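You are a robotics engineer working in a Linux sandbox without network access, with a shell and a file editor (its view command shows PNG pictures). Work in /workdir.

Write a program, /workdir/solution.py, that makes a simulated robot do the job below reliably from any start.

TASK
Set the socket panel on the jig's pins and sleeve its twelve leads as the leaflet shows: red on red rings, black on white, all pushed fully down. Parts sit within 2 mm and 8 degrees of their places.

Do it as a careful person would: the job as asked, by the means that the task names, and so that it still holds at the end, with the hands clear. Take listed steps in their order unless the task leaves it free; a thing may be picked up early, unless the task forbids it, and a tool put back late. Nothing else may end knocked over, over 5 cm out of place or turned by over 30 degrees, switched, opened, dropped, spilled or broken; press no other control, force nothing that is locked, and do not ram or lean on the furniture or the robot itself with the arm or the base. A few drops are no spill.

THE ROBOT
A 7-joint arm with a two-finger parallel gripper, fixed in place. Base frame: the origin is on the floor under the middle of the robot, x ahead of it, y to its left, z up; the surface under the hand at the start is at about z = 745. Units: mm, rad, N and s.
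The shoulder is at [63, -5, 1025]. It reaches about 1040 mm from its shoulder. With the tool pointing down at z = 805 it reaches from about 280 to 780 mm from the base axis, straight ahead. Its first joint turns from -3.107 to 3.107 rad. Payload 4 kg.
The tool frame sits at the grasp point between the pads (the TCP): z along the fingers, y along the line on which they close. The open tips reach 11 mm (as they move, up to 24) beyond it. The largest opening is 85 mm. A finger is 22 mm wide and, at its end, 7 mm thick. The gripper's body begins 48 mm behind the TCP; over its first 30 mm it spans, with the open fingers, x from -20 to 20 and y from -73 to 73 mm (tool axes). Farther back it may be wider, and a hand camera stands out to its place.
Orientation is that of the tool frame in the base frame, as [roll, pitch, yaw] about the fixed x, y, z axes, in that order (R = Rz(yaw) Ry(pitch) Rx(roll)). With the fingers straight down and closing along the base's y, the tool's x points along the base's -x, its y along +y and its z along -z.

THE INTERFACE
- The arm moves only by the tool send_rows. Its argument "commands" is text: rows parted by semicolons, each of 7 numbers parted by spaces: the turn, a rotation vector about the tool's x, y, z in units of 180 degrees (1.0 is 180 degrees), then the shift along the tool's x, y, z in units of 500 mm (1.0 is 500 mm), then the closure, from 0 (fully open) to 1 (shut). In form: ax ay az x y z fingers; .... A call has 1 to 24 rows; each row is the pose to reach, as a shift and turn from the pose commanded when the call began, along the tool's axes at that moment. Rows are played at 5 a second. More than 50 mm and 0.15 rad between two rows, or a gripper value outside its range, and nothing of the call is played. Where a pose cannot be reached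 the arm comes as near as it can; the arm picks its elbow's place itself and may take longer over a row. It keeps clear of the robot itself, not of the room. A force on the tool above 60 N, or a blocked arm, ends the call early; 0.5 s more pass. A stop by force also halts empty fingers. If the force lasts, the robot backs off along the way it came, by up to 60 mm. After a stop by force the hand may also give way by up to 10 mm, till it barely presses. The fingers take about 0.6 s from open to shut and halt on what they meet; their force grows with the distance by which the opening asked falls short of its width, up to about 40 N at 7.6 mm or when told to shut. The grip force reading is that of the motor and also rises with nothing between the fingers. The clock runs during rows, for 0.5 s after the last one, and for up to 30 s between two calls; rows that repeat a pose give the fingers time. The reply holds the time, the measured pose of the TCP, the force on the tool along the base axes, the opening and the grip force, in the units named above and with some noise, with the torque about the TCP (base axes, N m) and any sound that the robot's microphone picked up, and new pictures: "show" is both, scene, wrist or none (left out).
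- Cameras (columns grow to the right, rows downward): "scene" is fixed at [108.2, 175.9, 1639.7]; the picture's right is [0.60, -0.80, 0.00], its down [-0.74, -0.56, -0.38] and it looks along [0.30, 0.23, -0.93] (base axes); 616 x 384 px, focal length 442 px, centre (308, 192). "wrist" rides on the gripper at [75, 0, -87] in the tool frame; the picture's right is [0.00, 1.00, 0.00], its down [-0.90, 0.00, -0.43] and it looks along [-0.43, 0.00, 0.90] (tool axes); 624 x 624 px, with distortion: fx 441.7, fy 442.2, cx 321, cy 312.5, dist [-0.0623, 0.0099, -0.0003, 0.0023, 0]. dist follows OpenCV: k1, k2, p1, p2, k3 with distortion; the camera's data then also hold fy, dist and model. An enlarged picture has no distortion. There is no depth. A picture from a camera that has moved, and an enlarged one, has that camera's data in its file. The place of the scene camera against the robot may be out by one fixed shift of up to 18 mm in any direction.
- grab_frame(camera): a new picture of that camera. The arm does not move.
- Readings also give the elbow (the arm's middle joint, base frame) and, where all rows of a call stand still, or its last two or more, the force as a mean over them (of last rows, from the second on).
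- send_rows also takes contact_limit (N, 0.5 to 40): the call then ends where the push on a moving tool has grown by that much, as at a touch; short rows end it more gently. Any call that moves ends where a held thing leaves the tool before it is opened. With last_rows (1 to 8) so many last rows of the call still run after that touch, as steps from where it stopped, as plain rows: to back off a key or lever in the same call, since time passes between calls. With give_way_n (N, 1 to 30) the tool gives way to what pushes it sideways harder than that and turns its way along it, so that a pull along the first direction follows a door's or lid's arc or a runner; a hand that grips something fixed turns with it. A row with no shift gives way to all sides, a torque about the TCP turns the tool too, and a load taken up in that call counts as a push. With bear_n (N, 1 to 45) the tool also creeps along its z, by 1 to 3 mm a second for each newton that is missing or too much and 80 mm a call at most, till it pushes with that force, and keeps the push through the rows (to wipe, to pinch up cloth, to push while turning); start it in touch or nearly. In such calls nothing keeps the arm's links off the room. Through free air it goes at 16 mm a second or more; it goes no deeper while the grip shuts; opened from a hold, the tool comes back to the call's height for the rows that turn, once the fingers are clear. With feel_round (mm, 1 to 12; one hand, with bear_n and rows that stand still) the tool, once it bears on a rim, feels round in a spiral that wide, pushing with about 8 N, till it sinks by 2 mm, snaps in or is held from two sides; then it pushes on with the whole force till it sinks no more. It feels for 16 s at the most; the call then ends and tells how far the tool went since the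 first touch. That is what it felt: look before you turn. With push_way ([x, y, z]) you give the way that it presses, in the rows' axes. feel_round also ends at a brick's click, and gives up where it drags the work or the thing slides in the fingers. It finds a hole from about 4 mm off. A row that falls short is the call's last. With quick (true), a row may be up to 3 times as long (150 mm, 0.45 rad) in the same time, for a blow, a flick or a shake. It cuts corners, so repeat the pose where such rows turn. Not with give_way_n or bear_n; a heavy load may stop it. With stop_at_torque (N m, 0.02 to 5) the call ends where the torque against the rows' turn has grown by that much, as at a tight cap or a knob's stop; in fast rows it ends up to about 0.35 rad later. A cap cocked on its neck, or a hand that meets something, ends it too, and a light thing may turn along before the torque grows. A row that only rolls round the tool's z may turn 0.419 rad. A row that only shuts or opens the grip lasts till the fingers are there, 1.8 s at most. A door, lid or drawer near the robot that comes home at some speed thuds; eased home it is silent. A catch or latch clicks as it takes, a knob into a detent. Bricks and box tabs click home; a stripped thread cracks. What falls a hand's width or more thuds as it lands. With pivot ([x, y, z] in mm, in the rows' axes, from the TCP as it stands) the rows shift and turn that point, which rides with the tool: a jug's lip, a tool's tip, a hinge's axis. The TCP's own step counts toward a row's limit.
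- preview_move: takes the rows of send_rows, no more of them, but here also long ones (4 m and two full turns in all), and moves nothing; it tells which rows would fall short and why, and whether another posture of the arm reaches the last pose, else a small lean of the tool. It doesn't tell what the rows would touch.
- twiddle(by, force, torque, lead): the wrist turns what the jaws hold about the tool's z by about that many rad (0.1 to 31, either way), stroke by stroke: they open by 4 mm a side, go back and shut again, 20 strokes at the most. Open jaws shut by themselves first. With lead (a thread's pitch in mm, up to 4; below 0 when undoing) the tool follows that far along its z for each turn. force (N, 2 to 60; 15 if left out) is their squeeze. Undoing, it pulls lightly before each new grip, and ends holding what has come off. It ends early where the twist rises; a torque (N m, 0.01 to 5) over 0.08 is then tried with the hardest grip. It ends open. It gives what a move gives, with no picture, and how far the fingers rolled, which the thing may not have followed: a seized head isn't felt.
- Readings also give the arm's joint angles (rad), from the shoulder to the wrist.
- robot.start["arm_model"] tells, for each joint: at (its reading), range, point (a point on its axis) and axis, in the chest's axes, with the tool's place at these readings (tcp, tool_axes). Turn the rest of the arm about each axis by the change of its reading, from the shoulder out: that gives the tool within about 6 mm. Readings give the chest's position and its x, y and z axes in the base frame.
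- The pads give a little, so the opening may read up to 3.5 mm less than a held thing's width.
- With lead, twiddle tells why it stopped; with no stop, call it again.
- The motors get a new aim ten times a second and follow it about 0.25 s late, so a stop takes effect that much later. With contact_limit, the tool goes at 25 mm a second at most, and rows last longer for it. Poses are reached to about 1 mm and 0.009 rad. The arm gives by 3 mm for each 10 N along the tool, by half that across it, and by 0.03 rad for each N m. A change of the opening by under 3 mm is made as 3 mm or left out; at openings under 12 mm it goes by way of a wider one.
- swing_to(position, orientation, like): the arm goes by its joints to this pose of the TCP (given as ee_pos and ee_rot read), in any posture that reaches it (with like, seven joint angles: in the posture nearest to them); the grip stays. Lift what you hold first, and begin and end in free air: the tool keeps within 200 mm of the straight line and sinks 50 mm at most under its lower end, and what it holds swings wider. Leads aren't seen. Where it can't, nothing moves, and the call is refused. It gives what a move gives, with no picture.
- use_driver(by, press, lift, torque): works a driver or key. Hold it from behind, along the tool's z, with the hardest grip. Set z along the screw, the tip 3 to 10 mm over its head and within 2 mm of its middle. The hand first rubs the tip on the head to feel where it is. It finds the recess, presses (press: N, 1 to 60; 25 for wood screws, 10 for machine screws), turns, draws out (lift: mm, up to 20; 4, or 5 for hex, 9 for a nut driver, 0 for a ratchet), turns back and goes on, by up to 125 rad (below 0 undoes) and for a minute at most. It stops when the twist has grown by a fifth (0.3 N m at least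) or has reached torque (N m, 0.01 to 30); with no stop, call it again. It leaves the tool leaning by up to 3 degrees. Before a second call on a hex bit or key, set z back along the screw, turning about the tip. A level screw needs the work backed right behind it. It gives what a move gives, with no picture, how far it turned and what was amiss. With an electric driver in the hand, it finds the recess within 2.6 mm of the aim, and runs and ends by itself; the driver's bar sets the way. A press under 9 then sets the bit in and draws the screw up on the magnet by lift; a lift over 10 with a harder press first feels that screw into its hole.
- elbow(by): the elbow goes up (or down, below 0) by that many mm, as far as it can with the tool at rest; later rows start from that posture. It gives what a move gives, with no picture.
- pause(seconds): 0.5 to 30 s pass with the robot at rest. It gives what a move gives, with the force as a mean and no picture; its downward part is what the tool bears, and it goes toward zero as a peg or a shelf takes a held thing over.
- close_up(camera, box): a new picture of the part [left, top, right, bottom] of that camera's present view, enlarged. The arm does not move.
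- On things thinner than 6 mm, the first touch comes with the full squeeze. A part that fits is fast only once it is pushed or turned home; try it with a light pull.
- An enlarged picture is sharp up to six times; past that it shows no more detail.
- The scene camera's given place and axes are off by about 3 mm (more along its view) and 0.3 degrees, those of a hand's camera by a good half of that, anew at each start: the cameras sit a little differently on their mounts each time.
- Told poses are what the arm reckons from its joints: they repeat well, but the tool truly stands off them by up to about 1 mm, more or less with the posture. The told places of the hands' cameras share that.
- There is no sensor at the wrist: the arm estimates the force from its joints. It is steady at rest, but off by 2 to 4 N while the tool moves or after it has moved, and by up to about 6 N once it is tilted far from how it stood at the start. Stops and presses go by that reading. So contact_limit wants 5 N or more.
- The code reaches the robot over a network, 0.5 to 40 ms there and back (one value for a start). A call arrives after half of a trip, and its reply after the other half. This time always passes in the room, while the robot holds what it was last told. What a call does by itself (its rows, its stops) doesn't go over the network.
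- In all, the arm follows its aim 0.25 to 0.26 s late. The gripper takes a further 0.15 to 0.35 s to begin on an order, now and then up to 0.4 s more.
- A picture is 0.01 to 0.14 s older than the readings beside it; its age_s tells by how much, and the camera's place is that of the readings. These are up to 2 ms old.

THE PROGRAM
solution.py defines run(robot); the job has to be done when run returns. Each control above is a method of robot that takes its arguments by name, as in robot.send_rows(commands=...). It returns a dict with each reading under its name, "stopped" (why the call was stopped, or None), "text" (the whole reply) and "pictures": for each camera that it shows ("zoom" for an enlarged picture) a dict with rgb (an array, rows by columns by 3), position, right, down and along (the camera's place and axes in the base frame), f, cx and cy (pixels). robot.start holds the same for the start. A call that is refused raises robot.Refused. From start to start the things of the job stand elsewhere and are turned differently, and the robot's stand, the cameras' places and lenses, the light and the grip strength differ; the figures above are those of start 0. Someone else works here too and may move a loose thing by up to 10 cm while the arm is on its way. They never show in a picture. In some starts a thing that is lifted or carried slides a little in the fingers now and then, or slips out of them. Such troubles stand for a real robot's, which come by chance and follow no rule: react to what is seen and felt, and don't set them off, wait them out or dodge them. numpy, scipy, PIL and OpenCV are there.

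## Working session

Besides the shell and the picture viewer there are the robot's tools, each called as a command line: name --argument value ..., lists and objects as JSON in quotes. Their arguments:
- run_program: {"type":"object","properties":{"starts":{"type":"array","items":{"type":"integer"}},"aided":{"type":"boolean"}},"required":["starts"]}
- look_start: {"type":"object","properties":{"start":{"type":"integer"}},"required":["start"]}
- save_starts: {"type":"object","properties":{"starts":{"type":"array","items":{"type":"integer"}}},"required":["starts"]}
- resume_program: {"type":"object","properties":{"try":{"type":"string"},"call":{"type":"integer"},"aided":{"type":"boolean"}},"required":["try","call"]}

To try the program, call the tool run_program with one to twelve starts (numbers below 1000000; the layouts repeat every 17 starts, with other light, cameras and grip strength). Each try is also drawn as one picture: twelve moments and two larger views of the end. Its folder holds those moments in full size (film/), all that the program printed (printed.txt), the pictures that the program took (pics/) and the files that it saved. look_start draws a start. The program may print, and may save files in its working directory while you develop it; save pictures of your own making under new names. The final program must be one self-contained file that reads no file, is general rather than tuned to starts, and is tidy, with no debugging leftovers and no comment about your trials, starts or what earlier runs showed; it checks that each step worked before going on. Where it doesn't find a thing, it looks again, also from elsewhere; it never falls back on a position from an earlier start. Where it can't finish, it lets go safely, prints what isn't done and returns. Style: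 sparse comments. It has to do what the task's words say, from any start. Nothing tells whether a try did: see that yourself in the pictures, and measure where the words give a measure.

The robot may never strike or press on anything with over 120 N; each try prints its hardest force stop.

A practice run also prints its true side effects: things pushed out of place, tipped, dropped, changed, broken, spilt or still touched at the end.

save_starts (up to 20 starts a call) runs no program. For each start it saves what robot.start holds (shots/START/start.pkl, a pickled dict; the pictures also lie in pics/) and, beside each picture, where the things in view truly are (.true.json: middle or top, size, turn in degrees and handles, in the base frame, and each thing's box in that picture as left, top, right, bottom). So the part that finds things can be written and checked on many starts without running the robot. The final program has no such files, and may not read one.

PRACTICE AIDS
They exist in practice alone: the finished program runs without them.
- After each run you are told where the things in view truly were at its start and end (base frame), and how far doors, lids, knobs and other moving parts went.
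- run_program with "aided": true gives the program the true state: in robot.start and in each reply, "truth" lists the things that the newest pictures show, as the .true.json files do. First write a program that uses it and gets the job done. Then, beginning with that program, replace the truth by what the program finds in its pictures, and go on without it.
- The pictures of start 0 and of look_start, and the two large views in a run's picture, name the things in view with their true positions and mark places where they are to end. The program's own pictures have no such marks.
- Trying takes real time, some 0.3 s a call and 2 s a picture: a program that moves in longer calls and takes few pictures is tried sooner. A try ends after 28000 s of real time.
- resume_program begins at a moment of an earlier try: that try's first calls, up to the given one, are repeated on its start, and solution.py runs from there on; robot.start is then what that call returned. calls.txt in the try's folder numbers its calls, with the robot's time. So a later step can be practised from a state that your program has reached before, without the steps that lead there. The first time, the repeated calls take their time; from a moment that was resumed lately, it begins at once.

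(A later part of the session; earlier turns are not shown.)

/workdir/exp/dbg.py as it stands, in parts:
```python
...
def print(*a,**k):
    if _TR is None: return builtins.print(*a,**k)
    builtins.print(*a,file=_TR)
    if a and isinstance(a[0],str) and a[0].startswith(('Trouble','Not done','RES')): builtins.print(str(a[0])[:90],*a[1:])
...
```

```bash
cd /workdir && ls runs/080_start510/pics | grep png | awk 'NR%12==0' | tr '\n' ' '; echo; awk '{print $1,$2,$4}' runs/080_start510/calls.txt | sed -n '380,520p' | tr '\n' ';'; echo; cat mont.py res.py; cat exp/rest.txt; cat exp/dbg.py
```

```text
065_wrist.png 1017_wrist.png 1054_wrist.png 1087_wrist.png 1121_wrist.png 1161_wrist.png 121_zoom.png 1372_zoom.png 1410_wrist.png 1444_wrist.png 1481_wrist.png 1546_zoom.png 1684_zoom.png 1725_wrist.png 1763_wrist.png 1800_wrist.png 1840_zoom.png 2010_zoom.png 2049_wrist.png 2089_wrist.png 2120_wrist.png 2159_wrist.png 2193_wrist.png 2235_wrist.png 2327_zoom.png 2439_wrist.png 2473_wrist.png 2513_wrist.png 2550_wrist.png 2626_zoom.png 2763_wrist.png 2799_wrist.png 2832_wrist.png 2869_wrist.png 2902_wrist.png 304_zoom.png 413_wrist.png 464_wrist.png 514_zoom.png 642_zoom.png 749_zoom.png 802_wrist.png 839_wrist.png 876_wrist.png 913_wrist.png 993_zoom.png 
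380 610.7 send_rows;381 610.7 grab_frame;382 612.1 preview_move;383 617.0 send_rows;384 617.9 send_rows;385 619.9 send_rows;386 619.9 close_up;387 620.0 preview_move;388 624.9 send_rows;389 628.0 send_rows;390 630.3 send_rows;391 630.4 grab_frame;392 635.2 preview_move;393 636.3 send_rows;394 636.4 grab_frame;395 637.6 preview_move;396 638.9 send_rows;397 638.9 grab_frame;398 640.4 preview_move;399 645.4 send_rows;400 646.9 send_rows;401 648.8 send_rows;402 648.8 close_up;403 648.9 preview_move;404 653.9 send_rows;405 655.4 send_rows;406 657.3 send_rows;407 657.3 grab_frame;408 658.7 preview_move;409 663.6 send_rows;410 664.3 send_rows;411 666.2 send_rows;412 666.2 close_up;413 666.4 preview_move;414 671.5 send_rows;415 674.8 send_rows;416 676.7 send_rows;417 676.7 grab_frame;418 677.7 preview_move;419 682.6 send_rows;420 683.4 send_rows;421 683.4 grab_frame;422 684.8 preview_move;423 687.9 send_rows;424 690.0 send_rows;425 690.0 close_up;426 690.1 preview_move;427 693.3 send_rows;428 695.2 send_rows;429 695.2 grab_frame;430 698.3 preview_move;431 703.2 send_rows;432 704.0 send_rows;433 705.9 send_rows;434 705.9 close_up;435 706.1 preview_move;436 711.0 send_rows;437 714.3 send_rows;438 716.2 send_rows;439 716.2 grab_frame;440 718.9 preview_move;441 723.8 send_rows;442 724.7 send_rows;443 724.7 grab_frame;444 729.7 preview_move;445 730.8 send_rows;446 730.8 grab_frame;447 735.4 preview_move;448 736.5 send_rows;449 736.5 grab_frame;450 737.9 preview_move;451 742.8 send_rows;452 744.7 send_rows;453 744.7 close_up;454 744.9 preview_move;455 746.6 send_rows;456 748.5 send_rows;457 748.5 grab_frame;458 749.6 preview_move;459 754.7 send_rows;460 755.4 send_rows;461 755.4 grab_frame;462 756.6 preview_move;463 758.3 send_rows;464 760.2 send_rows;465 760.2 close_up;466 761.7 send_rows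;467 762.8 send_rows;468 764.9 send_rows;469 766.2 send_rows;470 767.5 send_rows;471 769.8 send_rows;472 769.9 preview_move;473 771.0 send_rows;474 771.0 close_up;475 772.4 send_rows;476 773.5 send_rows;477 775.6 send_rows;478 776.9 send_rows;479 778.2 send_rows;480 779.5 send_rows;481 780.8 send_rows;482 781.8 send_rows;483 782.7 send_rows;484 783.6 send_rows;485 784.5 send_rows;486 787.4 send_rows;487 787.4 preview_move;488 788.5 send_rows;489 788.5 close_up;490 789.9 send_rows;491 791.1 send_rows;492 793.0 send_rows;493 794.3 send_rows;494 795.6 send_rows;495 796.9 send_rows;496 799.4 send_rows;497 799.5 preview_move;498 800.8 send_rows;499 800.8 close_up;500 802.2 send_rows;501 803.3 send_rows;502 805.7 send_rows;503 807.0 send_rows;504 808.3 send_rows;505 809.6 send_rows;506 810.9 send_rows;507 811.8 send_rows;508 812.7 send_rows;509 813.6 send_rows;510 814.5 send_rows;511 817.5 send_rows;512 817.5 preview_move;513 819.2 send_rows;514 819.2 close_up;515 820.6 send_rows;516 821.8 send_rows;517 823.8 send_rows;518 825.1 send_rows;519 826.4 send_rows;520 827.7 send_rows;
import sys,cv2,numpy as np
def mont(ims,n):
    h=max(i.shape[0] for i in ims); w=max(i.shape[1] for i in ims)
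    ims=[cv2.copyMakeBorder(i,0,h-i.shape[0],0,w-i.shape[1],cv2.BORDER_CONSTANT) for i in ims]
    while len(ims)%n: ims.append(np.zeros_like(ims[0]))
    return np.vstack([np.hstack(ims[i:i+n]) for i in range(0,len(ims),n)])
if __name__=='__main__':
    out,n,sc=sys.argv[1],int(sys.argv[2]),float(sys.argv[3])
    ims=[]
    for f in sys.argv[4:]:
        m=cv2.imread(f)
        if sc!=1: m=cv2.resize(m,None,fx=sc,fy=sc,interpolation=cv2.INTER_AREA if sc<1 else cv2.INTER_CUBIC)
        cv2.putText(m,f.split('/')[-1][:-4],(3,14),0,0.5,(0,255,255),1); ims.append(m)
    cv2.imwrite(out,mont(ims,n))
"""python res.py RUN CALL 'code using job'  -> solution.py for resume_program"""
import sys,glob,base64
from dev import build
run=glob.glob(f'runs/{sys.argv[1]}*')[0]; blob=open(f'{run}/state{int(sys.argv[2]):04d}.bin','rb').read()
code=sys.argv[3] if len(sys.argv)>3 else 'job.work()'
open('solution.py','w').write(build()+open('exp/dbg.py').read()+f"\ndef run(robot):\n    import base64; job=_restore(_Rb(robot),base64.b64decode({base64.b64encode(blob)!r})); arm,world=job.arm,job.world\n"+''.join('    '+l+'\n' for l in code.split('\n')))
print(run)
arm.note(robot.start); arm.aim,arm.aim_axes=arm.place,arm.axes; arm.opening=round(arm.width)
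globals()['Job']=lambda r,J=Job: job
import builtins; _J=type(job); G=globals()
def J(r): G['Job']=_J; return job
G['Job']=J; _run(job.robot)

# ======== dev only
import pickle, time as _time, traceback
np.set_printoptions(precision=2, suppress=True, linewidth=200)
import builtins
_TR=open('trace.txt','w',buffering=1) if __name__!='__main__' else None
def print(*a,**k):
    if _TR is None: return builtins.print(*a,**k)
    builtins.print(*a,file=_TR)
    if a and isinstance(a[0],str) and a[0].startswith(('Trouble','Not done','RES')): builtins.print(str(a[0])[:90],*a[1:])
_N=[0]; _ARM=[None]; SAVE=True; _T0=_time.time()
def _fmt(v):
    if isinstance(v,np.ndarray): return str(np.round(v,2).tolist()) if v.size<8 else f'arr{v.shape}'
    if isinstance(v,(float,np.floating)): return f'{v:.2f}'
    if isinstance(v,Sleeve): return f'{v.colour}{"^"*int(v.upright)}{np.round(v.place[:4],1).tolist()}'
    if isinstance(v,Grasp): return f'G(turn{np.degrees(v.turn):.0f} t{np.degrees(v.tilt):.0f} a{v.ahead} s{v.aside} o{v.opening} m{v.margin:.1f})'
    if isinstance(v,(tuple,list)): return '('+','.join(map(_fmt,v))+')' if len(v)<7 else f'list{len(v)}'
    if isinstance(v,(View,World,Arm)): return type(v).__name__
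    return str(v)
_D=[0]
def _trace(cls,name,pre=True):
    f=getattr(cls,name)
    def g(self,*a,**k):
        arm=self if isinstance(self,Arm) else self.arm; _ARM[0]=arm
        if pre: print(' '*_D[0]+f"[{arm.reply.get('time',0):.0f}s #{_CALLS[0]}] {name}",*map(_fmt,a))
        if isinstance(self,Job) and (_D[0]==0 or name in('take_panel','set_panel')): _dump(self)
        _D[0]+=1
        try: r=f(self,*a,**k)
        finally: _D[0]-=1
        if not pre: print(' '*_D[0]+f'{name} ->',_fmt(r),'w',arm.width,'F',arm.reply.get('force'))
        elif name=='check_leads': print(' '*_D[0]+'  check_leads ->',sorted(self.world.sleeved),sorted(self.pressed))
        elif r is not None and not isinstance(r,View): print(' '*_D[0]+f'  {name} ->',_fmt(r),'w',arm.width)
        return r
    setattr(cls,name,g)
for _n in ('survey','inspect','take_sleeve','lay_down','roll_out','sweep_out','sight','take_panel','set_panel','mount','press','recover','read_rings','search','sight_held','has_entered','check_leads','push','stand_clear','search_panel','right_panel','free_panel','lay_panel','sight_panel'):
    if hasattr(Job,_n): _trace(Job,_n)
_lower=Arm.lower
def _l(self,goal,point,*a):
    r=_lower(self,goal,point,*a); e=self.where(point)-tool_point(goal,point)
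    print(' '*_D[0]+f'lower -> h {r[0]:.2f} {r[1]} off {e@direction(goal[3]):.2f} {e@direction(goal[3]+np.pi/2):.2f} w {self.width}'); return r
Arm.lower=_l
_CALLS=[0]
_go=Job.go
DROP=dict(p=0,lo=0.4,n=0,rng=np.random.default_rng(0),panel=0)
def _g(self,*goals,load=()):
    if not goals: return _go(self)
    goal=goals[0]
    sleeve=self.held and isinstance(self.held[0],Sleeve)
    if (sleeve and goal[4]>0.9 and DROP['n']>0 and DROP['rng'].random()<DROP['p']) or (len(load) and DROP['panel']>0 and apart(goal,self.world.jig)<70):
        DROP['n' if sleeve else 'panel']-=1
        path=next(p for p in routes(self.arm,self.world,goal,load) if self.arm.can_follow(p)); k=min(len(path),int(len(path)*DROP['rng'].uniform(DROP['lo'],1.1))); arm=self.arm
        arm.play(path[:k]); print('RES drop at',to_local(self.world.jig,arm.position).round(),k,len(path)); arm.opening=self.held[1].opening+4; arm.play([arm.aim]*3); self.held=None
        raise Trouble('test drop')
    r=_go(self,*goals,load=load); q=self.arm.posture(r)[0]
    if r is not goal: print('   OTHER GOAL',_fmt(r))
    if JOINTS or q is None or np.abs(q-self.arm.joints).max()>1.0: print(' '*_D[0]+'  q',_fmt(self.arm.joints),'planned',_fmt(q))
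    return r
Job.go=_g; JOINTS=False
_bo=Job.back_off
def _b(self,h):
    a=self.arm; print(' '*_D[0]+'  BACK tip %.1f side %.1f F'%(a.where(PRESS_POINT)[2]-self.world.panel[2],(a.position-a.aim[:3])@direction(a.aim[3])),a.reply['force']); _bo(self,h)
Job.back_off=_b
class _Rb:
    def __init__(s,r): s.r=r
    def __getattr__(s,n):
        v=getattr(s.r,n)
        if n in('start','Refused'): return v
        def g(**k):
            _CALLS[0]+=1; r=v(**k)
            if r.get('stopped') and 'contact_limit' not in k: print('   STOP',n,r['stopped'])
            if n=='preview_move' and r.get('would fall short'): print('   PREVIEW',r['would fall short'].split('(row')[-1][:110],_ARM[0].joints if _ARM[0] else '')
            if 'heard' in r['text']: print('   HEARD',[l for l in r['text'].split('\n') if 'heard' in l],r.get('heard'))
            return r
        return g
_fit=fit
def fit(views,outline,name,guess,spread,reaches):
    p,s=_fit(views,outline,name,guess,spread,reaches); name=name if isinstance(name,str) else 'img'
    if reaches==(3,1.5,1): print(' '*_D[0]+'  TIPPED %.3f %.3f %.2f'%(p[4],p[5],s))
    if SAVE and len(views)==1 and reaches[-1]<1 and _D[0]>=0:
        v=views[0]; e=outline(to_local(p,v.centre)) if callable(outline) else outline
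        im=np.ascontiguousarray(np.clip(v.rgb[:,:,::-1]*1.3,0,255).astype(np.uint8)); P=to_world(p,e[:,0])
        for u,ok in zip(v.project(P),v.sees(P)):
            if np.abs(u).max()<3000: cv2.circle(im,(int(u[0]*16),int(u[1]*16)),20,(0,255,255) if ok else (255,90,0),-1,cv2.LINE_AA,4)
        _N[0]+=1; cv2.putText(im,f'{_N[0]} {name} {s:.2f}',(4,22),0,.7,(255,255,255),2); cv2.imwrite(f'fit{_N[0]:03d}.jpg',im)
        print(' '*_D[0]+f'  fit{_N[0]} {name} {s:.2f}',_fmt(p),'moved',_fmt(p-guess))
    return p,s

def _plain(o): return {k:v for k,v in o.__dict__.items() if k not in('robot','arm','world','reply','lens','sleeves','grid','failed','failures','to_edge','to_clutter')}
def _dump(job):
    w=job.world; L=job.arm.lens
    J=_plain(job); h=J.pop('held'); J['held']=None
    H=h and (_plain(h[0]) if isinstance(h[0],Sleeve) else h[0],_plain(h[1]))
    d=dict(job=J,held=H,arm=_plain(job.arm),world=_plain(w),sleeves=[_plain(s) for s in w.sleeves],lens={k:getattr(L,k) for k in('centre','axes','focal','middle','dist','size')},calls=_CALLS[0])
    if w.grid is not None: d['grid']=(dict(w.grid.__dict__),np.clip(w.to_edge,0,120).astype(np.int8),np.clip(w.to_clutter,-120,120).astype(np.int8))
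    import zlib; open(f'state{_CALLS[0]:04d}.bin','wb').write(zlib.compress(pickle.dumps(d)))
def _restore(robot,blob):
    import zlib; d=pickle.loads(zlib.decompress(blob)); N=lambda c:c.__new__(c)
    job=N(Job); job.__dict__.update(d['job']); job.robot=robot; job.arm=a=N(Arm); a.__dict__.update(d['arm']); a.robot=robot; a.reply={}
    a.lens=N(View); a.lens.__dict__.update(d['lens']); job.world=w=World(); w.__dict__.update(d['world']); _CALLS[0]=d['calls']
    for x in d['sleeves']: s=Sleeve(0,x['place']); s.__dict__.update(x); w.sleeves.append(s)
    if d.get('held'):
        a0,g0=d['held']; g=N(Grasp); g.__dict__.update(g0)
        if isinstance(a0,dict): s=Sleeve(0,a0['place']); s.__dict__.update(a0); a0=s
        job.held=a0,g
    if 'grid' in d: w.grid=N(Grid); w.grid.__dict__.update(d['grid'][0]); w.to_edge,w.to_clutter=(x.astype(float) for x in d['grid'][1:])
    return job

_run=run
def run(robot): _run(_Rb(robot))
```

```bash
cd /workdir && cat src/f_world.py src/d_find.py
```

```text
# ---------------------------------------------------------------- what stands on the table

class Sleeve:
    def __init__(self, colour, place):
        self.colour, self.place, self.upright, self.inspected = colour, place, place[4] > 1, False


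class World:
    """The things seen so far, as columns that stand on the table."""

    def __init__(self):
        self.jig = self.panel = self.leaflet = self.grid = None
        self.plates, self.sleeves, self.sleeved, self.failures = [], [], set(), []

    def tries(self, sleeve):
        """The grasps that failed near a sleeve, and None for each other try that did not get it."""
        return [grasp for place, grasp in self.failures if apart(place, sleeve.place) < 12]

    def leads(self):
        return to_world(self.panel, LEADS)

    def cores(self, panel):
        """Points along the sleeves that are on their leads, with the panel at a place."""
        heights = np.arange(2, RESTING, 2)[:, None] * [0, 0, 1]
        return to_world(panel, (LEADS[list(self.sleeved), None] + heights).reshape(-1, 3))

    def floors(self):
        """What a sleeve can lie on, highest first: place, size and top."""
        floors = [(self.jig, JIG_SIZE, JIG_BASE)] + [(place, size, PLATE_TOP) for place, size, _ in self.plates]
        if self.panel is not None:
            floors.append((self.panel, PANEL_SIZE, self.panel[2]))
        return sorted(floors, key=lambda floor: -floor[2])

    def floor(self, point, margin=0.0):
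        for place, size, top in self.floors():
            if (np.abs(to_local(place, point[:3])[:2]) < np.divide(size, 2) + margin).all():
                return top
        return TABLE

    def columns(self, without=None):
        """Rows of x, y, heading, half length, half width and top."""
        rows = []

        def add(place, spots, size, top):
            for x, y, _ in (to_world(place, [*spot[:2], 0]) for spot in spots):
                rows.append((x, y, place[3], size[0] / 2, size[1] / 2, top))
        add(self.jig, [(0, 0)], JIG_SIZE, JIG_BASE)
        add(self.jig, [(-BLOCK_X, 0), (BLOCK_X, 0)], BLOCK_SIZE, JIG_TOP)
        add(self.jig, [(0, 0)], RIB_SIZE, JIG_TOP)
        add(self.jig, PINS, (4.5, 4.5), PIN_TOP)
        for place, size, count in self.plates:
            add(place, [(0, 0)], size, PLATE_TOP)
            add(place, [(32 * (i + 0.5 - count / 2), y) for i in range(count) for y in (-18, 18)], (2, 2), PLATE_TOP + 7)
        if self.panel is not None and without is not self.panel:
            add(self.panel, [(0, 0)], PANEL_SIZE, self.panel[2])
            add(self.panel, LEADS, (2, 2), self.panel[2] + LEAD_HEIGHT)
            add(self.panel, LEADS[list(self.sleeved)], (7, 7), self.panel[2] + RESTING)
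        for sleeve in self.sleeves:
            length, height = (2 * SLEEVE_RADIUS, SLEEVE_LENGTH)[::1 if sleeve.upright else -1]
            if sleeve is not without:
                add(sleeve.place, [(0, 0)], (length, 2 * SLEEVE_RADIUS), sleeve.place[2] + height / 2)
        return np.array(rows)

    def leaflet_gap(self, points):
        if self.leaflet is None:
            return np.full(points.shape[:-1], np.inf)
        x, y, z = np.moveaxis(to_local(self.leaflet, points), -1, 0)
        return np.max([np.abs(x) - LEAFLET_WIDTH / 2, z * np.sin(LEAFLET_LEAN) - y * np.cos(LEAFLET_LEAN),
                       y - LEAFLET_DEPTH, z - LEAFLET_HEIGHT], axis=0)

    def tall_gap(self, points):
        """How far points are from the leaflet and from things that are not part of the job."""
        i, j = np.clip(self.grid.cells(points).round().astype(int), 0, self.grid.n - 1).T
        return min(self.leaflet_gap(points).min(), np.maximum(self.to_clutter[j, i], points[:, 2] - CLUTTER_TOP).min())

    def map_clutter(self, views):
        """Marks what covers the table in every view and is none of the known things."""
        self.grid = grid = Grid(self.jig, 700, 5)
        points = grid.points(TABLE)
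        green, seen = np.zeros((2, grid.n, grid.n), bool)
        for view in views:
            visible = view.sees(points) & ~self.behind_leaflet(view, points)
            green |= visible & (view.sample('green', points) > 0.07)
            seen |= visible
        table = np.zeros(green.shape, np.uint8)
        cv2.fillConvexPoly(table, cv2.convexHull(cv2.findNonZero(opened(green, 5))), 1)
        known = np.zeros(green.shape, np.uint8)
        for place, size, _ in self.floors():
            cv2.fillConvexPoly(known, grid.cells(to_world(place, corners(np.add(size, 40)))).round().astype(np.int32), 1)
        clutter = opened(seen & ~green & (known == 0) & (cv2.erode(table, np.ones((5, 5), np.uint8)) > 0), 5)
        self.to_clutter = cv2.distanceTransform(1 - clutter, cv2.DIST_L2, 5) * grid.step - 15
        self.to_edge = cv2.distanceTransform(table, cv2.DIST_L2, 5) * grid.step

    def behind_leaflet(self, view, points):
        steps = np.linspace(0, 0.8, 17).reshape(-1, *[1] * points.ndim)
        return self.leaflet_gap(points + steps * (view.centre - points)).min(axis=0) < 4

    def behind_sleeved(self, view, point):
        return self.panel is not None and any(apart(view.at_height(point, core[2]), core) < 5 for core in self.cores(self.panel))

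    def on_table(self, point, margin):
        i, j = np.clip(self.grid.cells(point).round().astype(int), 0, self.grid.n - 1)
        return self.to_edge[j, i] > margin and self.to_clutter[j, i] > 0


def opened(mask, size):
    return cv2.morphologyEx(mask.astype(np.uint8), cv2.MORPH_OPEN, np.ones((size, size), np.uint8))


def gap(columns, points, most=25.0):
    """How far the nearest point is from the columns; below zero where one is inside."""
    points = points[points[:, 2] < columns[:, 5].max(initial=0) + most]
    if not len(points):
        return most
    low, high = points.min(axis=0), points.max(axis=0)
    reach = np.hypot(columns[:, 3], columns[:, 4])[:, None] + most
    near = (columns[:, :2] + reach > low[:2]).all(axis=1) & (columns[:, :2] - reach < high[:2]).all(axis=1)
    x, y, heading, length, width, top = columns[near & (columns[:, 5] + most > low[2])].T[:, :, None]
    dx, dy = points[:, 0] - x, points[:, 1] - y
    out = np.array([np.abs(dx * np.cos(heading) + dy * np.sin(heading)) - length,
                    np.abs(dy * np.cos(heading) - dx * np.sin(heading)) - width, points[:, 2] - top])
    distance = np.linalg.norm(np.maximum(out, 0), axis=0) + np.minimum(out.max(axis=0), 0)
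    return float(distance.min(initial=most))


def settle_sleeve(views, world, colour, guess):
    """Fits a sleeve that the first view shows at guess, trying each thing that it may lie or stand on."""
    best, best_share = None, 0.0
    poses = (SLEEVE_RADIUS, 0, float(guess[4] < 1)), (SLEEVE_LENGTH / 2, np.pi / 2, 0.72)
    for (height, tilt, trust), top in itertools.product(poses, {TABLE, *(floor[2] for floor in world.floors())}):
        place = np.r_[views[0].at_height(guess[:3], top + height), guess[3], tilt]
        if trust > best_share and top in (world.floor(place, 4), world.floor(place, -4)):
            place, share = fit(views, sleeve_outline, colour, place, [3, 3, 0, 0.3, 0], (4, 2.5, 1.5, 1))
            if top != world.floor(place, 2) or any(world.floor(point) > top for point in centre_line(place)):
                share *= 0.7
            if share * trust > best_share:
                best, best_share = place, share * trust
    return best, best_share


def find_sleeves(views, world):
    """The loose sleeves, the clearest first."""
    def is_new(line):
        return all(np.linalg.norm((line[:, None] - centre_line(other.place))[..., :2], axis=2).min() > 4.5
                   for other in sleeves)

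    def is_own_bore(view, place):
        top = place[:3] + [0, 0, SLEEVE_LENGTH / 2]
        return place[4] < 1 or all(apart(view.at_height(top, other.place[2]), other.place) > 15 for other in sleeves)

    def has_room(place):
        higher = columns[columns[:, 5] > place[2] + SLEEVE_RADIUS + 0.5]
        return np.median([gap(higher, point[None]) for point in centre_line(place)]) > 1.2
    spotted, sleeves, columns = [], [], world.columns()
    for view in views:
        middle = view.at_height(view.centre + view.axes[2], TABLE)
        half = view.centre[2] - TABLE
        for colour, guess, score in (spot_sleeves(view, middle, half, TABLE + SLEEVE_RADIUS)
                                     + spot_upright(view, middle, half, TABLE + SLEEVE_LENGTH)):
            if world.on_table(guess, 0) and not world.behind_leaflet(view, guess[:3]) and not world.behind_sleeved(view, guess[:3]):
                spotted.append((score * unit(view.centre - guess[:3])[2], colour, guess, view))
    for score, colour, guess, view in sorted(spotted, key=lambda spot: -spot[0]):
        if is_new(guess[None, :3]) and shows_sleeve([view], guess, colour):
            near = [view] + [other for other in views if other is not view and unit(other.centre - guess[:3])[2] > 0.7]
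            place, share = settle_sleeve(near, world, colour, guess)
            if (share > 0.5 and is_new(centre_line(place)) and is_own_bore(view, place)
                    and shows_sleeve(near, place, colour) and has_room(place)):
                sleeves.append(Sleeve(colour, place))
    return sleeves

# ---------------------------------------------------------------- finding the things

JIG_OUTLINE = np.concatenate([rectangle(BLOCK_SIZE, (x, 0)) for x in (-BLOCK_X, BLOCK_X)] + [rectangle(RIB_SIZE)])
RINGS_OUTLINE = np.concatenate([circle(lead, RING) for lead in LEADS])
PANEL_PROFILE = np.array([[0, y * side, z] for side in (1, -1)
                          for y, z in ((25, 0), (25, -BOARD), (13, LEAD_HEIGHT), (18.5, -PANEL_HEIGHT))])
TOPPLED = rad([117, 145, 180])


def turned_to_dark(views, place, name, sign):
    """The place or its half turn: the one where the pin places stand out more on that map."""
    def contrast(p):
        spots = to_world(p, (PINS[:, None] + corners((2, 2))).reshape(-1, 3))
        return sign * np.mean(np.concatenate([view.sample(name, spots)[view.sees(spots)] for view in views]))
    return max(place, np.r_[place[:3], place[3] + np.pi, -place[4:]], key=contrast)


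def find_jig(views):
    def template(x, y):
        blocks = box(np.abs(x), y, (14, 46), (BLOCK_X, 0), 4)
        return (box(x, y, (220, 76), soft=4) - box(np.abs(x), y, (28, 60), (BLOCK_X, 0), 4),
                box(x, y, (256, 112), soft=4) - box(x, y, (234, 90), soft=4), 0.001 + blocks)
    grid = Grid(np.mean([view.centre for view in views], axis=0), 520, 4)
    brown, _ = grid.plan(views, JIG_BASE, 'brown')
    score, heading = grid.matches(ramp(brown, 0.06, 0.16), template, 142, rad(np.arange(0, 180, 3)))
    for guess, _ in grid.peaks(score, heading, JIG_TOP, 0.25, 60, 3):
        place, share = fit(views, JIG_OUTLINE, 'white', guess, [8, 8, 2, 0.1, 0], (9, 5, 2, 1))
        if share > 0.6 and any(view.sees(to_world(place, corners((190, 50)))).all() for view in views):
            return turned_to_dark(views, place, 'white', -1)
    return None


def find_plates(views, jig):
    grid = Grid(jig, 480, 3)
    grey = ramp(grid.plan(views, PLATE_TOP, 'white')[0], 0.7, 0.95) * ramp(grid.plan(views, PLATE_TOP, 'green')[0], 0.12, 0.06)
    plates = []
    for size, columns in PLATES:
        def template(x, y):
            rim = box(x, y, np.add(size, 20), soft=3) - box(x, y, np.add(size, 4), soft=3)
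            return box(x, y, size, soft=3), rim * (np.abs(x) > size[0] / 2), rim * (np.abs(y) > size[1] / 2)
        score, heading = grid.matches(grey, template, 104, jig[3] + rad(np.arange(-45, 45, 3)))
        for guess, _ in grid.peaks(score, heading, PLATE_TOP, 0.68, 100, 1):
            plates.append((fit(views, rectangle(size), 'white', guess, [4, 4, 0, 0.05, 0], (4, 2, 1))[0], size, columns))
    return plates


def find_leaflet(views):
    """The middle of the leaflet's foot; it leans back along the place's y."""
    def template(x, y):
        return (box(x, y, (LEAFLET_WIDTH, 20), (0, 10), 4), box(x, y, (LEAFLET_WIDTH, 12), (0, -6), 4),
                box(np.abs(x), y, (20, 12), (LEAFLET_WIDTH / 2 + 10, 6), 4))
    grid = Grid(np.mean([view.centre for view in views], axis=0), 620, 4)
    paper = ramp(grid.plan(views, TABLE, 'white')[0], 0.9, 1.3)
    facing = np.arctan2(grid.origin[1] + 620, grid.origin[0] + 620) - np.pi / 2
    score, heading = grid.matches(paper, template, 236, facing + rad(np.arange(-60, 60, 1.5)))
    foot = segment([-LEAFLET_WIDTH / 2, 0, 0], [LEAFLET_WIDTH / 2, 0, 0], [0, 50, 0], 5)
    for guess, _ in grid.peaks(score, heading, TABLE, 0.6, 100, 1):
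        return fit(views, foot, 'white', guess, [4, 4, 0, 0.03, 0], (6, 3))[0]
    return None


def find_panel(views, near, half, z):
    def template(x, y):
        distance = np.min([np.hypot(x - lead[0], y - lead[1]) for lead in LEADS], axis=0)
        rings = np.clip(RING - distance, 0, 1)
        return rings, box(x, y, (170, 50)) * np.clip(distance - RING - 2, 0, 1)
    grid = Grid(near, half, 3)
    image = ramp(grid.plan(views, z, 'ring')[0], 0.5, 1.2)
    score, heading = grid.matches(image, template, 90, rad(np.arange(0, 180, 3)))
    for guess, _ in grid.peaks(score, heading, z, 0.3, 60, 3):
        place, share = max((fit(views, RINGS_OUTLINE, 'ring', np.r_[guess, roll], [4, 4, 8, 0.05, 0.1, 0.2], (4, 3, 2, 1, 1))
                            for roll in (0, 0.4, -0.4, 0.8, -0.8)), key=lambda result: result[1])
        if share > 0.5:
            return levelled(turned_to_dark(views, place, 'black', 1))
    return None


def levelled(panel):
    """The panel's place without the errors of sight, if it stands on the table."""
    if panel[2] < TABLE + PANEL_HEIGHT + 6 and abs(panel[4]) < 0.06 and abs(panel[5]) < 0.15:
        return np.r_[panel[:2], TABLE + PANEL_HEIGHT, panel[3], 0, 0]
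    return panel


def colourless(view):
    return ramp(view.maps['green'], 0.14, 0.07) * ramp(view.maps['brown'], 0.13, 0.08) * ramp(view.maps['white'], 0.15, 0.3)


def spot_sockets(view, near, half):
    """Places of rows of six pale blocks, such as a toppled panel shows."""
    def template(x, y):
        gaps = box((x + 13) % 26, y, (5, 7), (13, 0), 2) * (np.abs(x) < 84)
        return gaps, *(box(np.abs(x), y, (12, 7), (middle, 0), 2) for middle in (13, 39, 65))
    grid = Grid(near, half, 2)
    score, heading = grid.matches(1 - grid.plan([view], TABLE + 35, colourless(view))[0], template, 86, rad(np.arange(0, 180, 2)))
    return [row for row, _ in grid.peaks(score, heading, TABLE + 35, 0.55, 60, 2)]


def lowest_point(panel):
    points = to_world(panel, PANEL_PROFILE)
    return points[points[:, 2].argmin()]


def fit_toppled(views, row):
    """The place of a panel that lies on its side or back at a row of sockets, and how well that agrees with the views."""
    def agreement(place):
        both = either = 0.0
        for view, pale in zip(views, images):
            drawn = np.zeros_like(pale)
            for lead in LEADS:
                cv2.fillConvexPoly(drawn, cv2.convexHull(view.project(to_world(place, lead + socket)).astype(np.int32)), 1)
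            if to_local(place, view.centre)[2] > 0:
                cv2.fillConvexPoly(drawn, view.project(to_world(place, corners(PANEL_SIZE))).astype(np.int32), 0)
            both += (drawn * pale).sum()
            either += (drawn * view.free).sum() + pale.sum()
        return 2 * both / (either + 1)
    socket = np.r_[corners(SOCKET_SIZE, z=-BOARD), corners(SOCKET_SIZE, z=-PANEL_HEIGHT)]
    images = []
    for view in views:
        region = np.zeros_like(view.free)
        around = np.r_[corners((170, 60), z=-25), corners((170, 60), z=10)]
        cv2.fillConvexPoly(region, cv2.convexHull(view.project(to_world(row, around)).astype(np.int32)), 1)
        images.append(colourless(view) * view.free * region)
    places = []
    for turn, roll, aside, floor in itertools.product((0, np.pi), TOPPLED, range(-21, 22, 3), (TABLE, JIG_BASE)):
        place = np.r_[to_world(row, [0, aside, 0])[:2], 0, row[3] + turn, 0, roll]
        place[2] = floor - lowest_point(place)[2]
        places.append(place)
    place = max(places, key=agreement)
    for step in np.tile(np.diag([2, 2, 0, 0.02, 0, 0]), (4, 1)):
        place = max(place, place + step, place - step, key=agreement)
    return place, agreement(place)


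def sits_on(panel, seat):
    return bool((np.abs(to_local(seat, to_world(panel, PINS)) - PINS) < [3.5, 3.5, 1.8]).all()) and abs(panel[5]) < 0.13


def spot_sleeves(view, near, half, z):
    """Sleeves that seem to lie at height z: a list of colour, place and score."""
    def template(x, y):
        return (box(x, y, (18, 5.5), soft=1.5), box(x, y, (18, 2.5), (0, 6.5), 1.5), box(x, y, (18, 2.5), (0, -6.5), 1.5),
                box(np.abs(x), y, (3, 6), (13.5, 0), 1.5))
    grid = Grid(near, half, 1.5)
    found = []
    for colour, knees, levels in (('red', (0.2, 0.42), (0, 1)), ('black', (-0.35, 0.15, 1.0), (0, 1, 2.4))):
        image, known = grid.plan([view], z, colour)
        score, heading = grid.matches(np.interp(image, knees, levels).astype(np.float32), template, 16.5, rad(np.arange(0, 180, 15)))
        score[cv2.erode(known.astype(np.uint8), np.ones((11, 11), np.uint8)) == 0] = 0
        found += [(colour, place, value) for place, value in grid.peaks(score, heading, z, 0.3, 5, 60)]
    return found


def spot_upright(view, near, half, z):
    """Sleeves that seem to stand on end with their tops at height z, told by the dark bore: as spot_sleeves."""
    def template(x, y):
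        return box(x, y, (1.6, 1.6)), *(box(x, y, (1.4, 1.4), 2.7 * direction(a)) for a in np.arange(6) * np.pi / 3)
    grid = Grid(near, half, 0.9)
    (dark, known), (green, _) = grid.plan([view], z, 'dark'), grid.plan([view], z, 'green')
    score, heading = grid.matches(-np.log(0.05 - dark), template, 4.5, [0])
    score[(cv2.erode(known.astype(np.uint8), np.ones((9, 9), np.uint8)) == 0) | (cv2.blur(green, (5, 5)) > 0.1)] = 0
    found = []
    for top, value in grid.peaks(score, heading, z, 0.3, 5, 30):
        colour = 'red' if np.median(view.sample('red', circle(top[:3], 2.5)[:, 0])) > 0.17 else 'black'
        found.append((colour, top + [0, 0, -SLEEVE_LENGTH / 2, 0, np.pi / 2], 0.4 * value))
    return found


def centre_line(place, count=9):
    return to_world(place, np.linspace(-7, 7, count)[:, None] * [1, 0, 0])


def lies_at(views, place, colour):
    points = to_world(place, [[x, y, 0] for x in range(-7, 8, 2) for y in (-2, -1, 1, 2)])
    seen = [[np.median(view.sample(name, points)[view.sees(points)]) for name in ('red', 'green', 'brown', 'black')]
            for view in views if view.sees(points).mean() > 0.5]
    if not seen:
        return False
    red, green, brown, black = np.median(seen, axis=0)
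    return red > 0.3 if colour == 'red' else abs(green) < 0.12 and brown < 0.09 and black > -0.5


def stands_at(view, foot, colour):
    """The top of an upright black sleeve may shine grey, and its side mirrors what it stands on."""
    points = np.concatenate([circle(foot + [0, 0, height], 2.3, 12)[:, 0] for height in (15, 18, 20)])
    red, green, brown, black, dark = (view.sample(name, points) for name in ('red', 'green', 'brown', 'black', 'dark'))
    like = red > 0.2 if colour == 'red' else (red < 0.2) & ((dark > -0.55) | (green < 0.15) & (brown < 0.09) & (black > -0.55))
    return bool(like.mean() > 0.6)


def shows_sleeve(views, place, colour):
    if place[4] < 1:
        return lies_at(views, place, colour)
    return stands_at(views[0], place[:3] - [0, 0, SLEEVE_LENGTH / 2], colour)


def find_fingers(views):
    """How far the open fingers seem to be from where they are, in views given in the tool's axes."""
    half, tip = OPEN / 2, fingertip(OPEN)
    edges = np.concatenate([segment([-6, half, tip], [5, half, tip], [0, half, 0], 0.5),
                            segment([-11, half, tip - 7], [-11, half, tip - 30], [0, half, 0], 1.0),
                            segment([10.3, half + 1, tip - 1.8], [10.3, half + 5, tip - 1.8], [0, half + 3, 0], 0.2)])
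    place, share = fit(views, np.concatenate([edges, edges * [1, -1, 1]]), 'dark', np.zeros(5), [3, 3, 3, 0, 0], (3.5, 2, 1, 0.6))
    return place[:3] if share > 0.4 else None
```

```bash
cd /workdir && ls runs/080_start510/pics | grep png | sort -n | sed -n '60,150p' | tr '\n' ' '; cat runs/080_start510/printed.txt | head -3; python - <<'E'
import glob,subprocess
fs=sorted(glob.glob('runs/080_start510/pics/*_wrist.png'),key=lambda f:int(f.split('/')[-1].split('_')[0]))
print([int(f.split('/')[-1].split('_')[0]) for f in fs][:80])
E
```

```text
440_wrist.png 443_wrist.png 448_zoom.png 454_wrist.png 459_zoom.png 464_wrist.png 468_wrist.png 473_zoom.png 477_wrist.png 482_zoom.png 487_wrist.png 491_wrist.png 495_wrist.png 498_wrist.png 502_zoom.png 506_wrist.png 510_wrist.png 514_zoom.png 524_zoom.png 539_zoom.png 549_zoom.png 565_zoom.png 581_zoom.png 600_zoom.png 613_zoom.png 614_zoom.png 622_zoom.png 629_zoom.png 641_zoom.png 642_zoom.png 650_zoom.png 657_zoom.png 669_zoom.png 670_zoom.png 678_zoom.png 683_zoom.png 702_zoom.png 714_zoom.png 715_zoom.png 724_zoom.png 729_zoom.png 749_zoom.png 763_zoom.png 764_zoom.png 772_zoom.png 777_wrist.png 780_wrist.png 783_wrist.png 786_wrist.png 790_wrist.png 793_wrist.png 796_wrist.png 799_wrist.png 802_wrist.png 805_wrist.png 808_wrist.png 811_wrist.png 814_wrist.png 817_wrist.png 820_wrist.png 823_wrist.png 827_wrist.png 830_wrist.png 833_wrist.png 836_wrist.png 839_wrist.png 842_wrist.png 845_wrist.png 848_wrist.png 851_wrist.png 854_wrist.png 857_wrist.png 860_wrist.png 864_wrist.png 867_wrist.png 870_wrist.png 873_wrist.png 876_wrist.png 879_wrist.png 882_wrist.png 885_wrist.png 888_wrist.png 891_wrist.png 894_wrist.png 897_wrist.png 900_wrist.png 903_wrist.png 907_wrist.png 910_wrist.png 913_wrist.png 916_wrist.png Trouble: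 the arm was stopped: stopped in row 13: the held thing left the tool; the commanded pose is now the measured one.
Trouble: no black sleeve could be taken.
Trouble: no black sleeve could be taken.
[0, 4, 6, 9, 11, 15, 47, 51, 55, 65, 71, 75, 80, 83, 86, 224, 240, 413, 417, 420, 423, 426, 437, 440, 443, 454, 464, 468, 477, 487, 491, 495, 498, 506, 510, 777, 780, 783, 786, 790, 793, 796, 799, 802, 805, 808, 811, 814, 817, 820, 823, 827, 830, 833, 836, 839, 842, 845, 848, 851, 854, 857, 860, 864, 867, 870, 873, 876, 879, 882, 885, 888, 891, 894, 897, 900, 903, 907, 910, 913]
```

```bash
cd /workdir && P=runs/080_start510/pics; python mont.py v/m1.png 4 0.6 $P/413_wrist.png $P/426_wrist.png $P/437_wrist.png $P/443_wrist.png $P/448_zoom.png $P/454_wrist.png $P/459_zoom.png $P/464_wrist.png $P/473_zoom.png $P/482_zoom.png $P/502_zoom.png $P/510_wrist.png
```

```text
(no output)
```

View /workdir/v/m1.png

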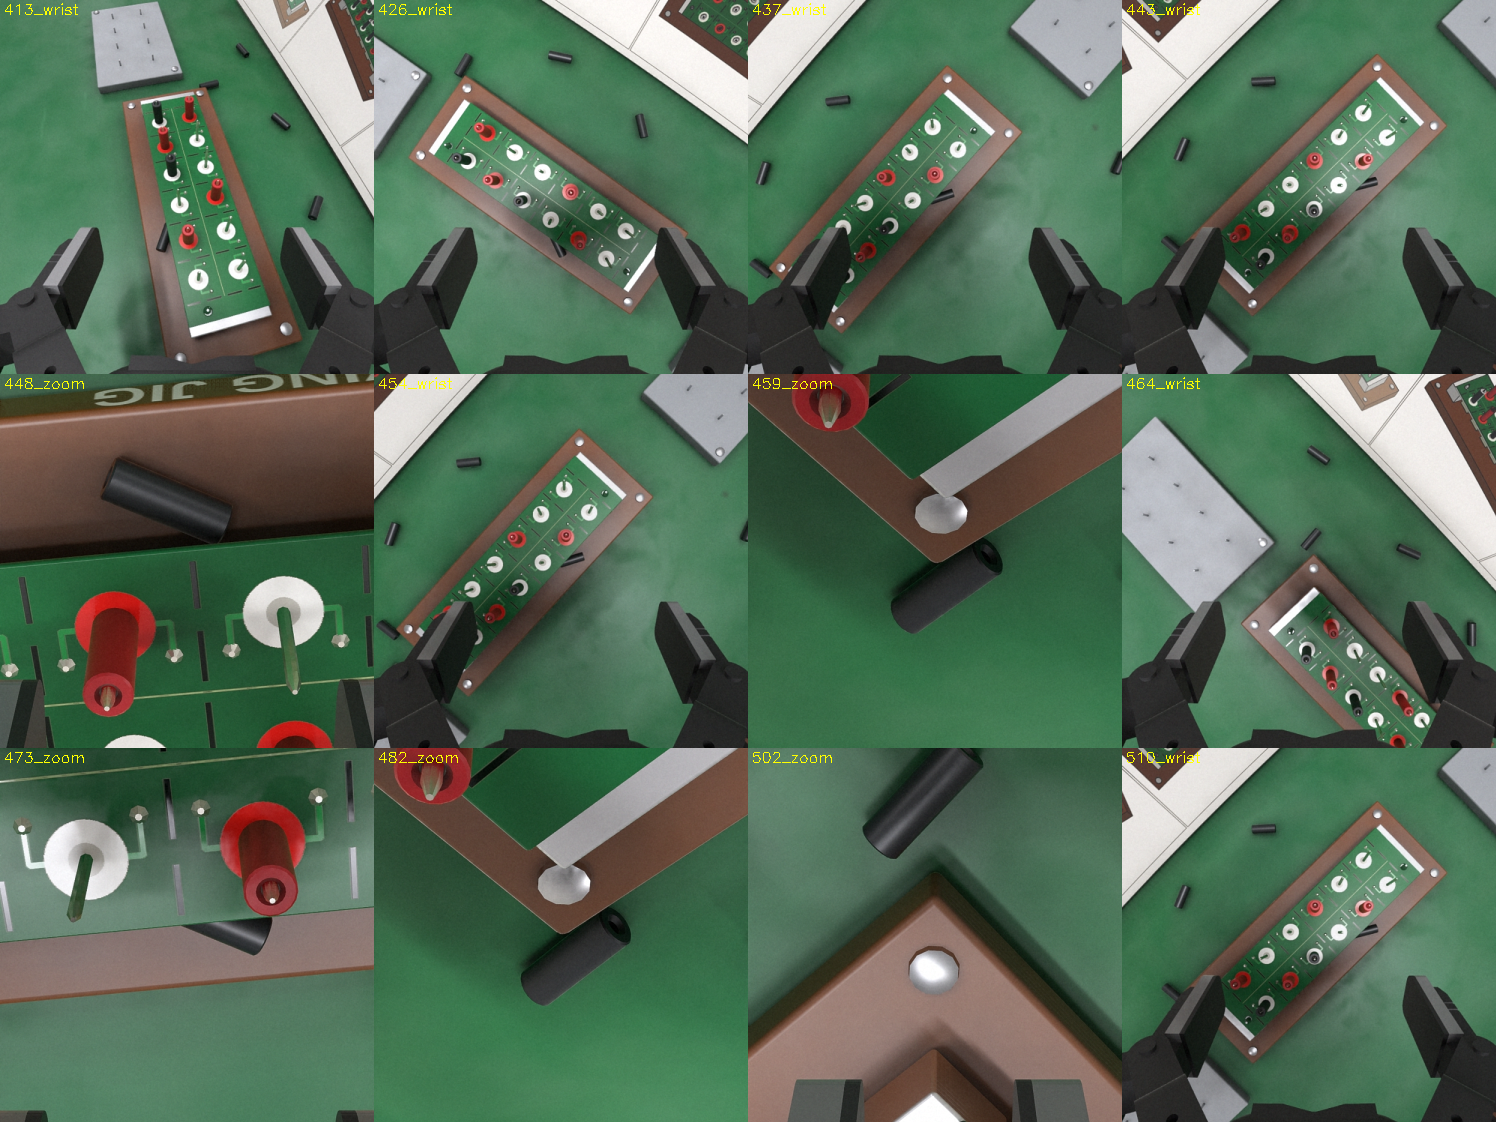

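```bash
cd /workdir && grep -n "def right_panel" -A42 src/h_job.py | sed -n 6,45p; for r in runs/080_start5{11,12,13,14,15,16,17,18,19,20,21}; do python meas.py $r 2>&1 | tail -1; done; ls runs/080_start519/pics | grep png | sort -n | tail -32 | tr '\n' ' '
```

```text
314-        if not paths:
315-            return False
316-        above = self.go(*(path[0] + UP * HOVER for path in paths))
317-        path = min(paths, key=lambda path: abs(wrap(path[0][3] - above[3])))
318-        arm.grip(0)
319-        if not arm.lower(path[0], TIP, (25,), (0,))[1]:
320-            arm.play([arm.unwrapped(place) for place in path], contact_limit=12)
321-        arm.rise(HOVER, 5)
322-        return True
323-
324-    def seat_panel(self):
325-        arm, world = self.arm, self.world
326-        failed = []
327-        for _ in range(10):
328-            if world.panel is None or world.panel[2] > TABLE + PANEL_HEIGHT:
329-                self.search_panel()
330-            askew = world.panel[2] > TABLE + PANEL_HEIGHT
331-            if not askew:
332-                self.clear_jig()
333-            seat = np.r_[world.jig[:2], JIG_TOP + BOARD, world.jig[3], 0]
334-            if sits_on(world.panel, seat):
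335-                return
336-            columns = world.columns()
337-            grasps = [grasp for grasp in panel_grasps(world.panel)
338-                      if askew or usable(arm, world, columns, grasp.hand(seat), grasp.opening)]
339-            grasp = plan_grasp(arm, world, world.panel, world.panel, grasps, failed)
340-            if grasp is None:
341-                self.free_panel()
342-                continue
343-            if not askew:
344-                self.go(grasp.hand(seat) + UP * 35)
345-                arm.grip(OPEN)
346-                pins, share = fit([arm.look()], JIG_OUTLINE, 'white', world.jig, [3, 3, 3, 0.02, 0], (4, 2, 1, 0.6))
347-                if share > 0.3:
348-                    seat = pins + UP * BOARD
349-            if not self.take_panel(grasp):
350-                failed.append(grasp)
351-            elif askew:
080_start511 0.97 [20.6 19.9 19.5 19.9 20.1 18.9 20.  19.9 19.7 20.1 19.9 20.1] mean 19.88 panel [0.7 0.3] 0.1 deg 0.91
080_start512 1.00 [19.7 20.  19.4 19.7 19.9  nan 19.7  nan 19.4 20.1 19.6 19.3] mean 19.69 panel [0.2 0.1] -0.1 deg 0.88
080_start513 0.99 [19.7 19.9 19.4 19.8 20.1 19.2 19.9  nan 19.5 20.2 19.6 20.1] mean 19.76 panel [ 0.3 -0.1] -0.2 deg 0.89
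080_start514 1.00 [19.7 19.9 19.6 20.  20.  19.5 19.7  nan 19.7 20.  19.7 19.7] mean 19.76 panel [ 0.6 -0. ] -0.1 deg 0.90
080_start515 1.00 [20.  19.6 19.3 19.7 19.8 18.4 19.9 19.2 19.5 20.  19.5 19.5] mean 19.54 panel [ 0.4 -0. ] -0.0 deg 0.88
080_start516 0.98 [19.5 20.  19.8 19.7 19.9 20.  20.1  nan  nan 20.   nan  nan] mean 19.87 panel [0.1 0. ] -0.1 deg 0.57
080_start517 1.00 [20.2 20.  19.3 19.8 20.  19.3 20.  19.8 19.5 20.1 19.7 19.7] mean 19.80 panel [0.8 0.1] -0.1 deg 0.93
080_start518 1.00 [19.9 19.7 19.5 19.8 19.9 18.9 19.8  nan 19.2 20.  19.5 19.9] mean 19.65 panel [0.2 0.1] -0.1 deg 0.93
080_start519 1.00 [19.7 19.8 19.7 19.5 19.8 19.1 19.7  nan 19.6 19.9 19.5 19.5] mean 19.62 panel [0.5 0.4] 0.1 deg 0.88
080_start520 1.00 [19.7 20.1 19.8 19.5 20.2 20.  20.2  nan  nan 19.9  nan  nan] mean 19.92 panel [ 0.1 -0.1] -0.1 deg 0.55
080_start521 0.98 [19.5 19.9 20.  19.5 19.8 19.9 20.2  nan  nan 19.9  nan  nan] mean 19.83 panel [0.8 0.1] -0.1 deg 0.62
452_zoom.png 464_zoom.png 465_zoom.png 474_zoom.png 478_wrist.png 483_zoom.png 504_zoom.png 517_zoom.png 518_zoom.png 526_zoom.png 531_zoom.png 551_zoom.png 562_zoom.png 563_zoom.png 572_zoom.png 576_zoom.png 585_zoom.png 596_zoom.png 608_zoom.png 618_zoom.png 630_zoom.png 640_zoom.png 652_zoom.png 664_wrist.png 668_wrist.png 672_wrist.png 675_wrist.png 678_wrist.png 682_wrist.png 685_wrist.png 689_zoom.png 704_wrist.png 
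```

```bash
cd /workdir && P=runs/080_start519/pics; python mont.py v/m1.png 3 0.75 $P/664_wrist.png $P/668_wrist.png $P/682_wrist.png $P/685_wrist.png $P/689_zoom.png $P/704_wrist.png
```

```text
(no output)
```

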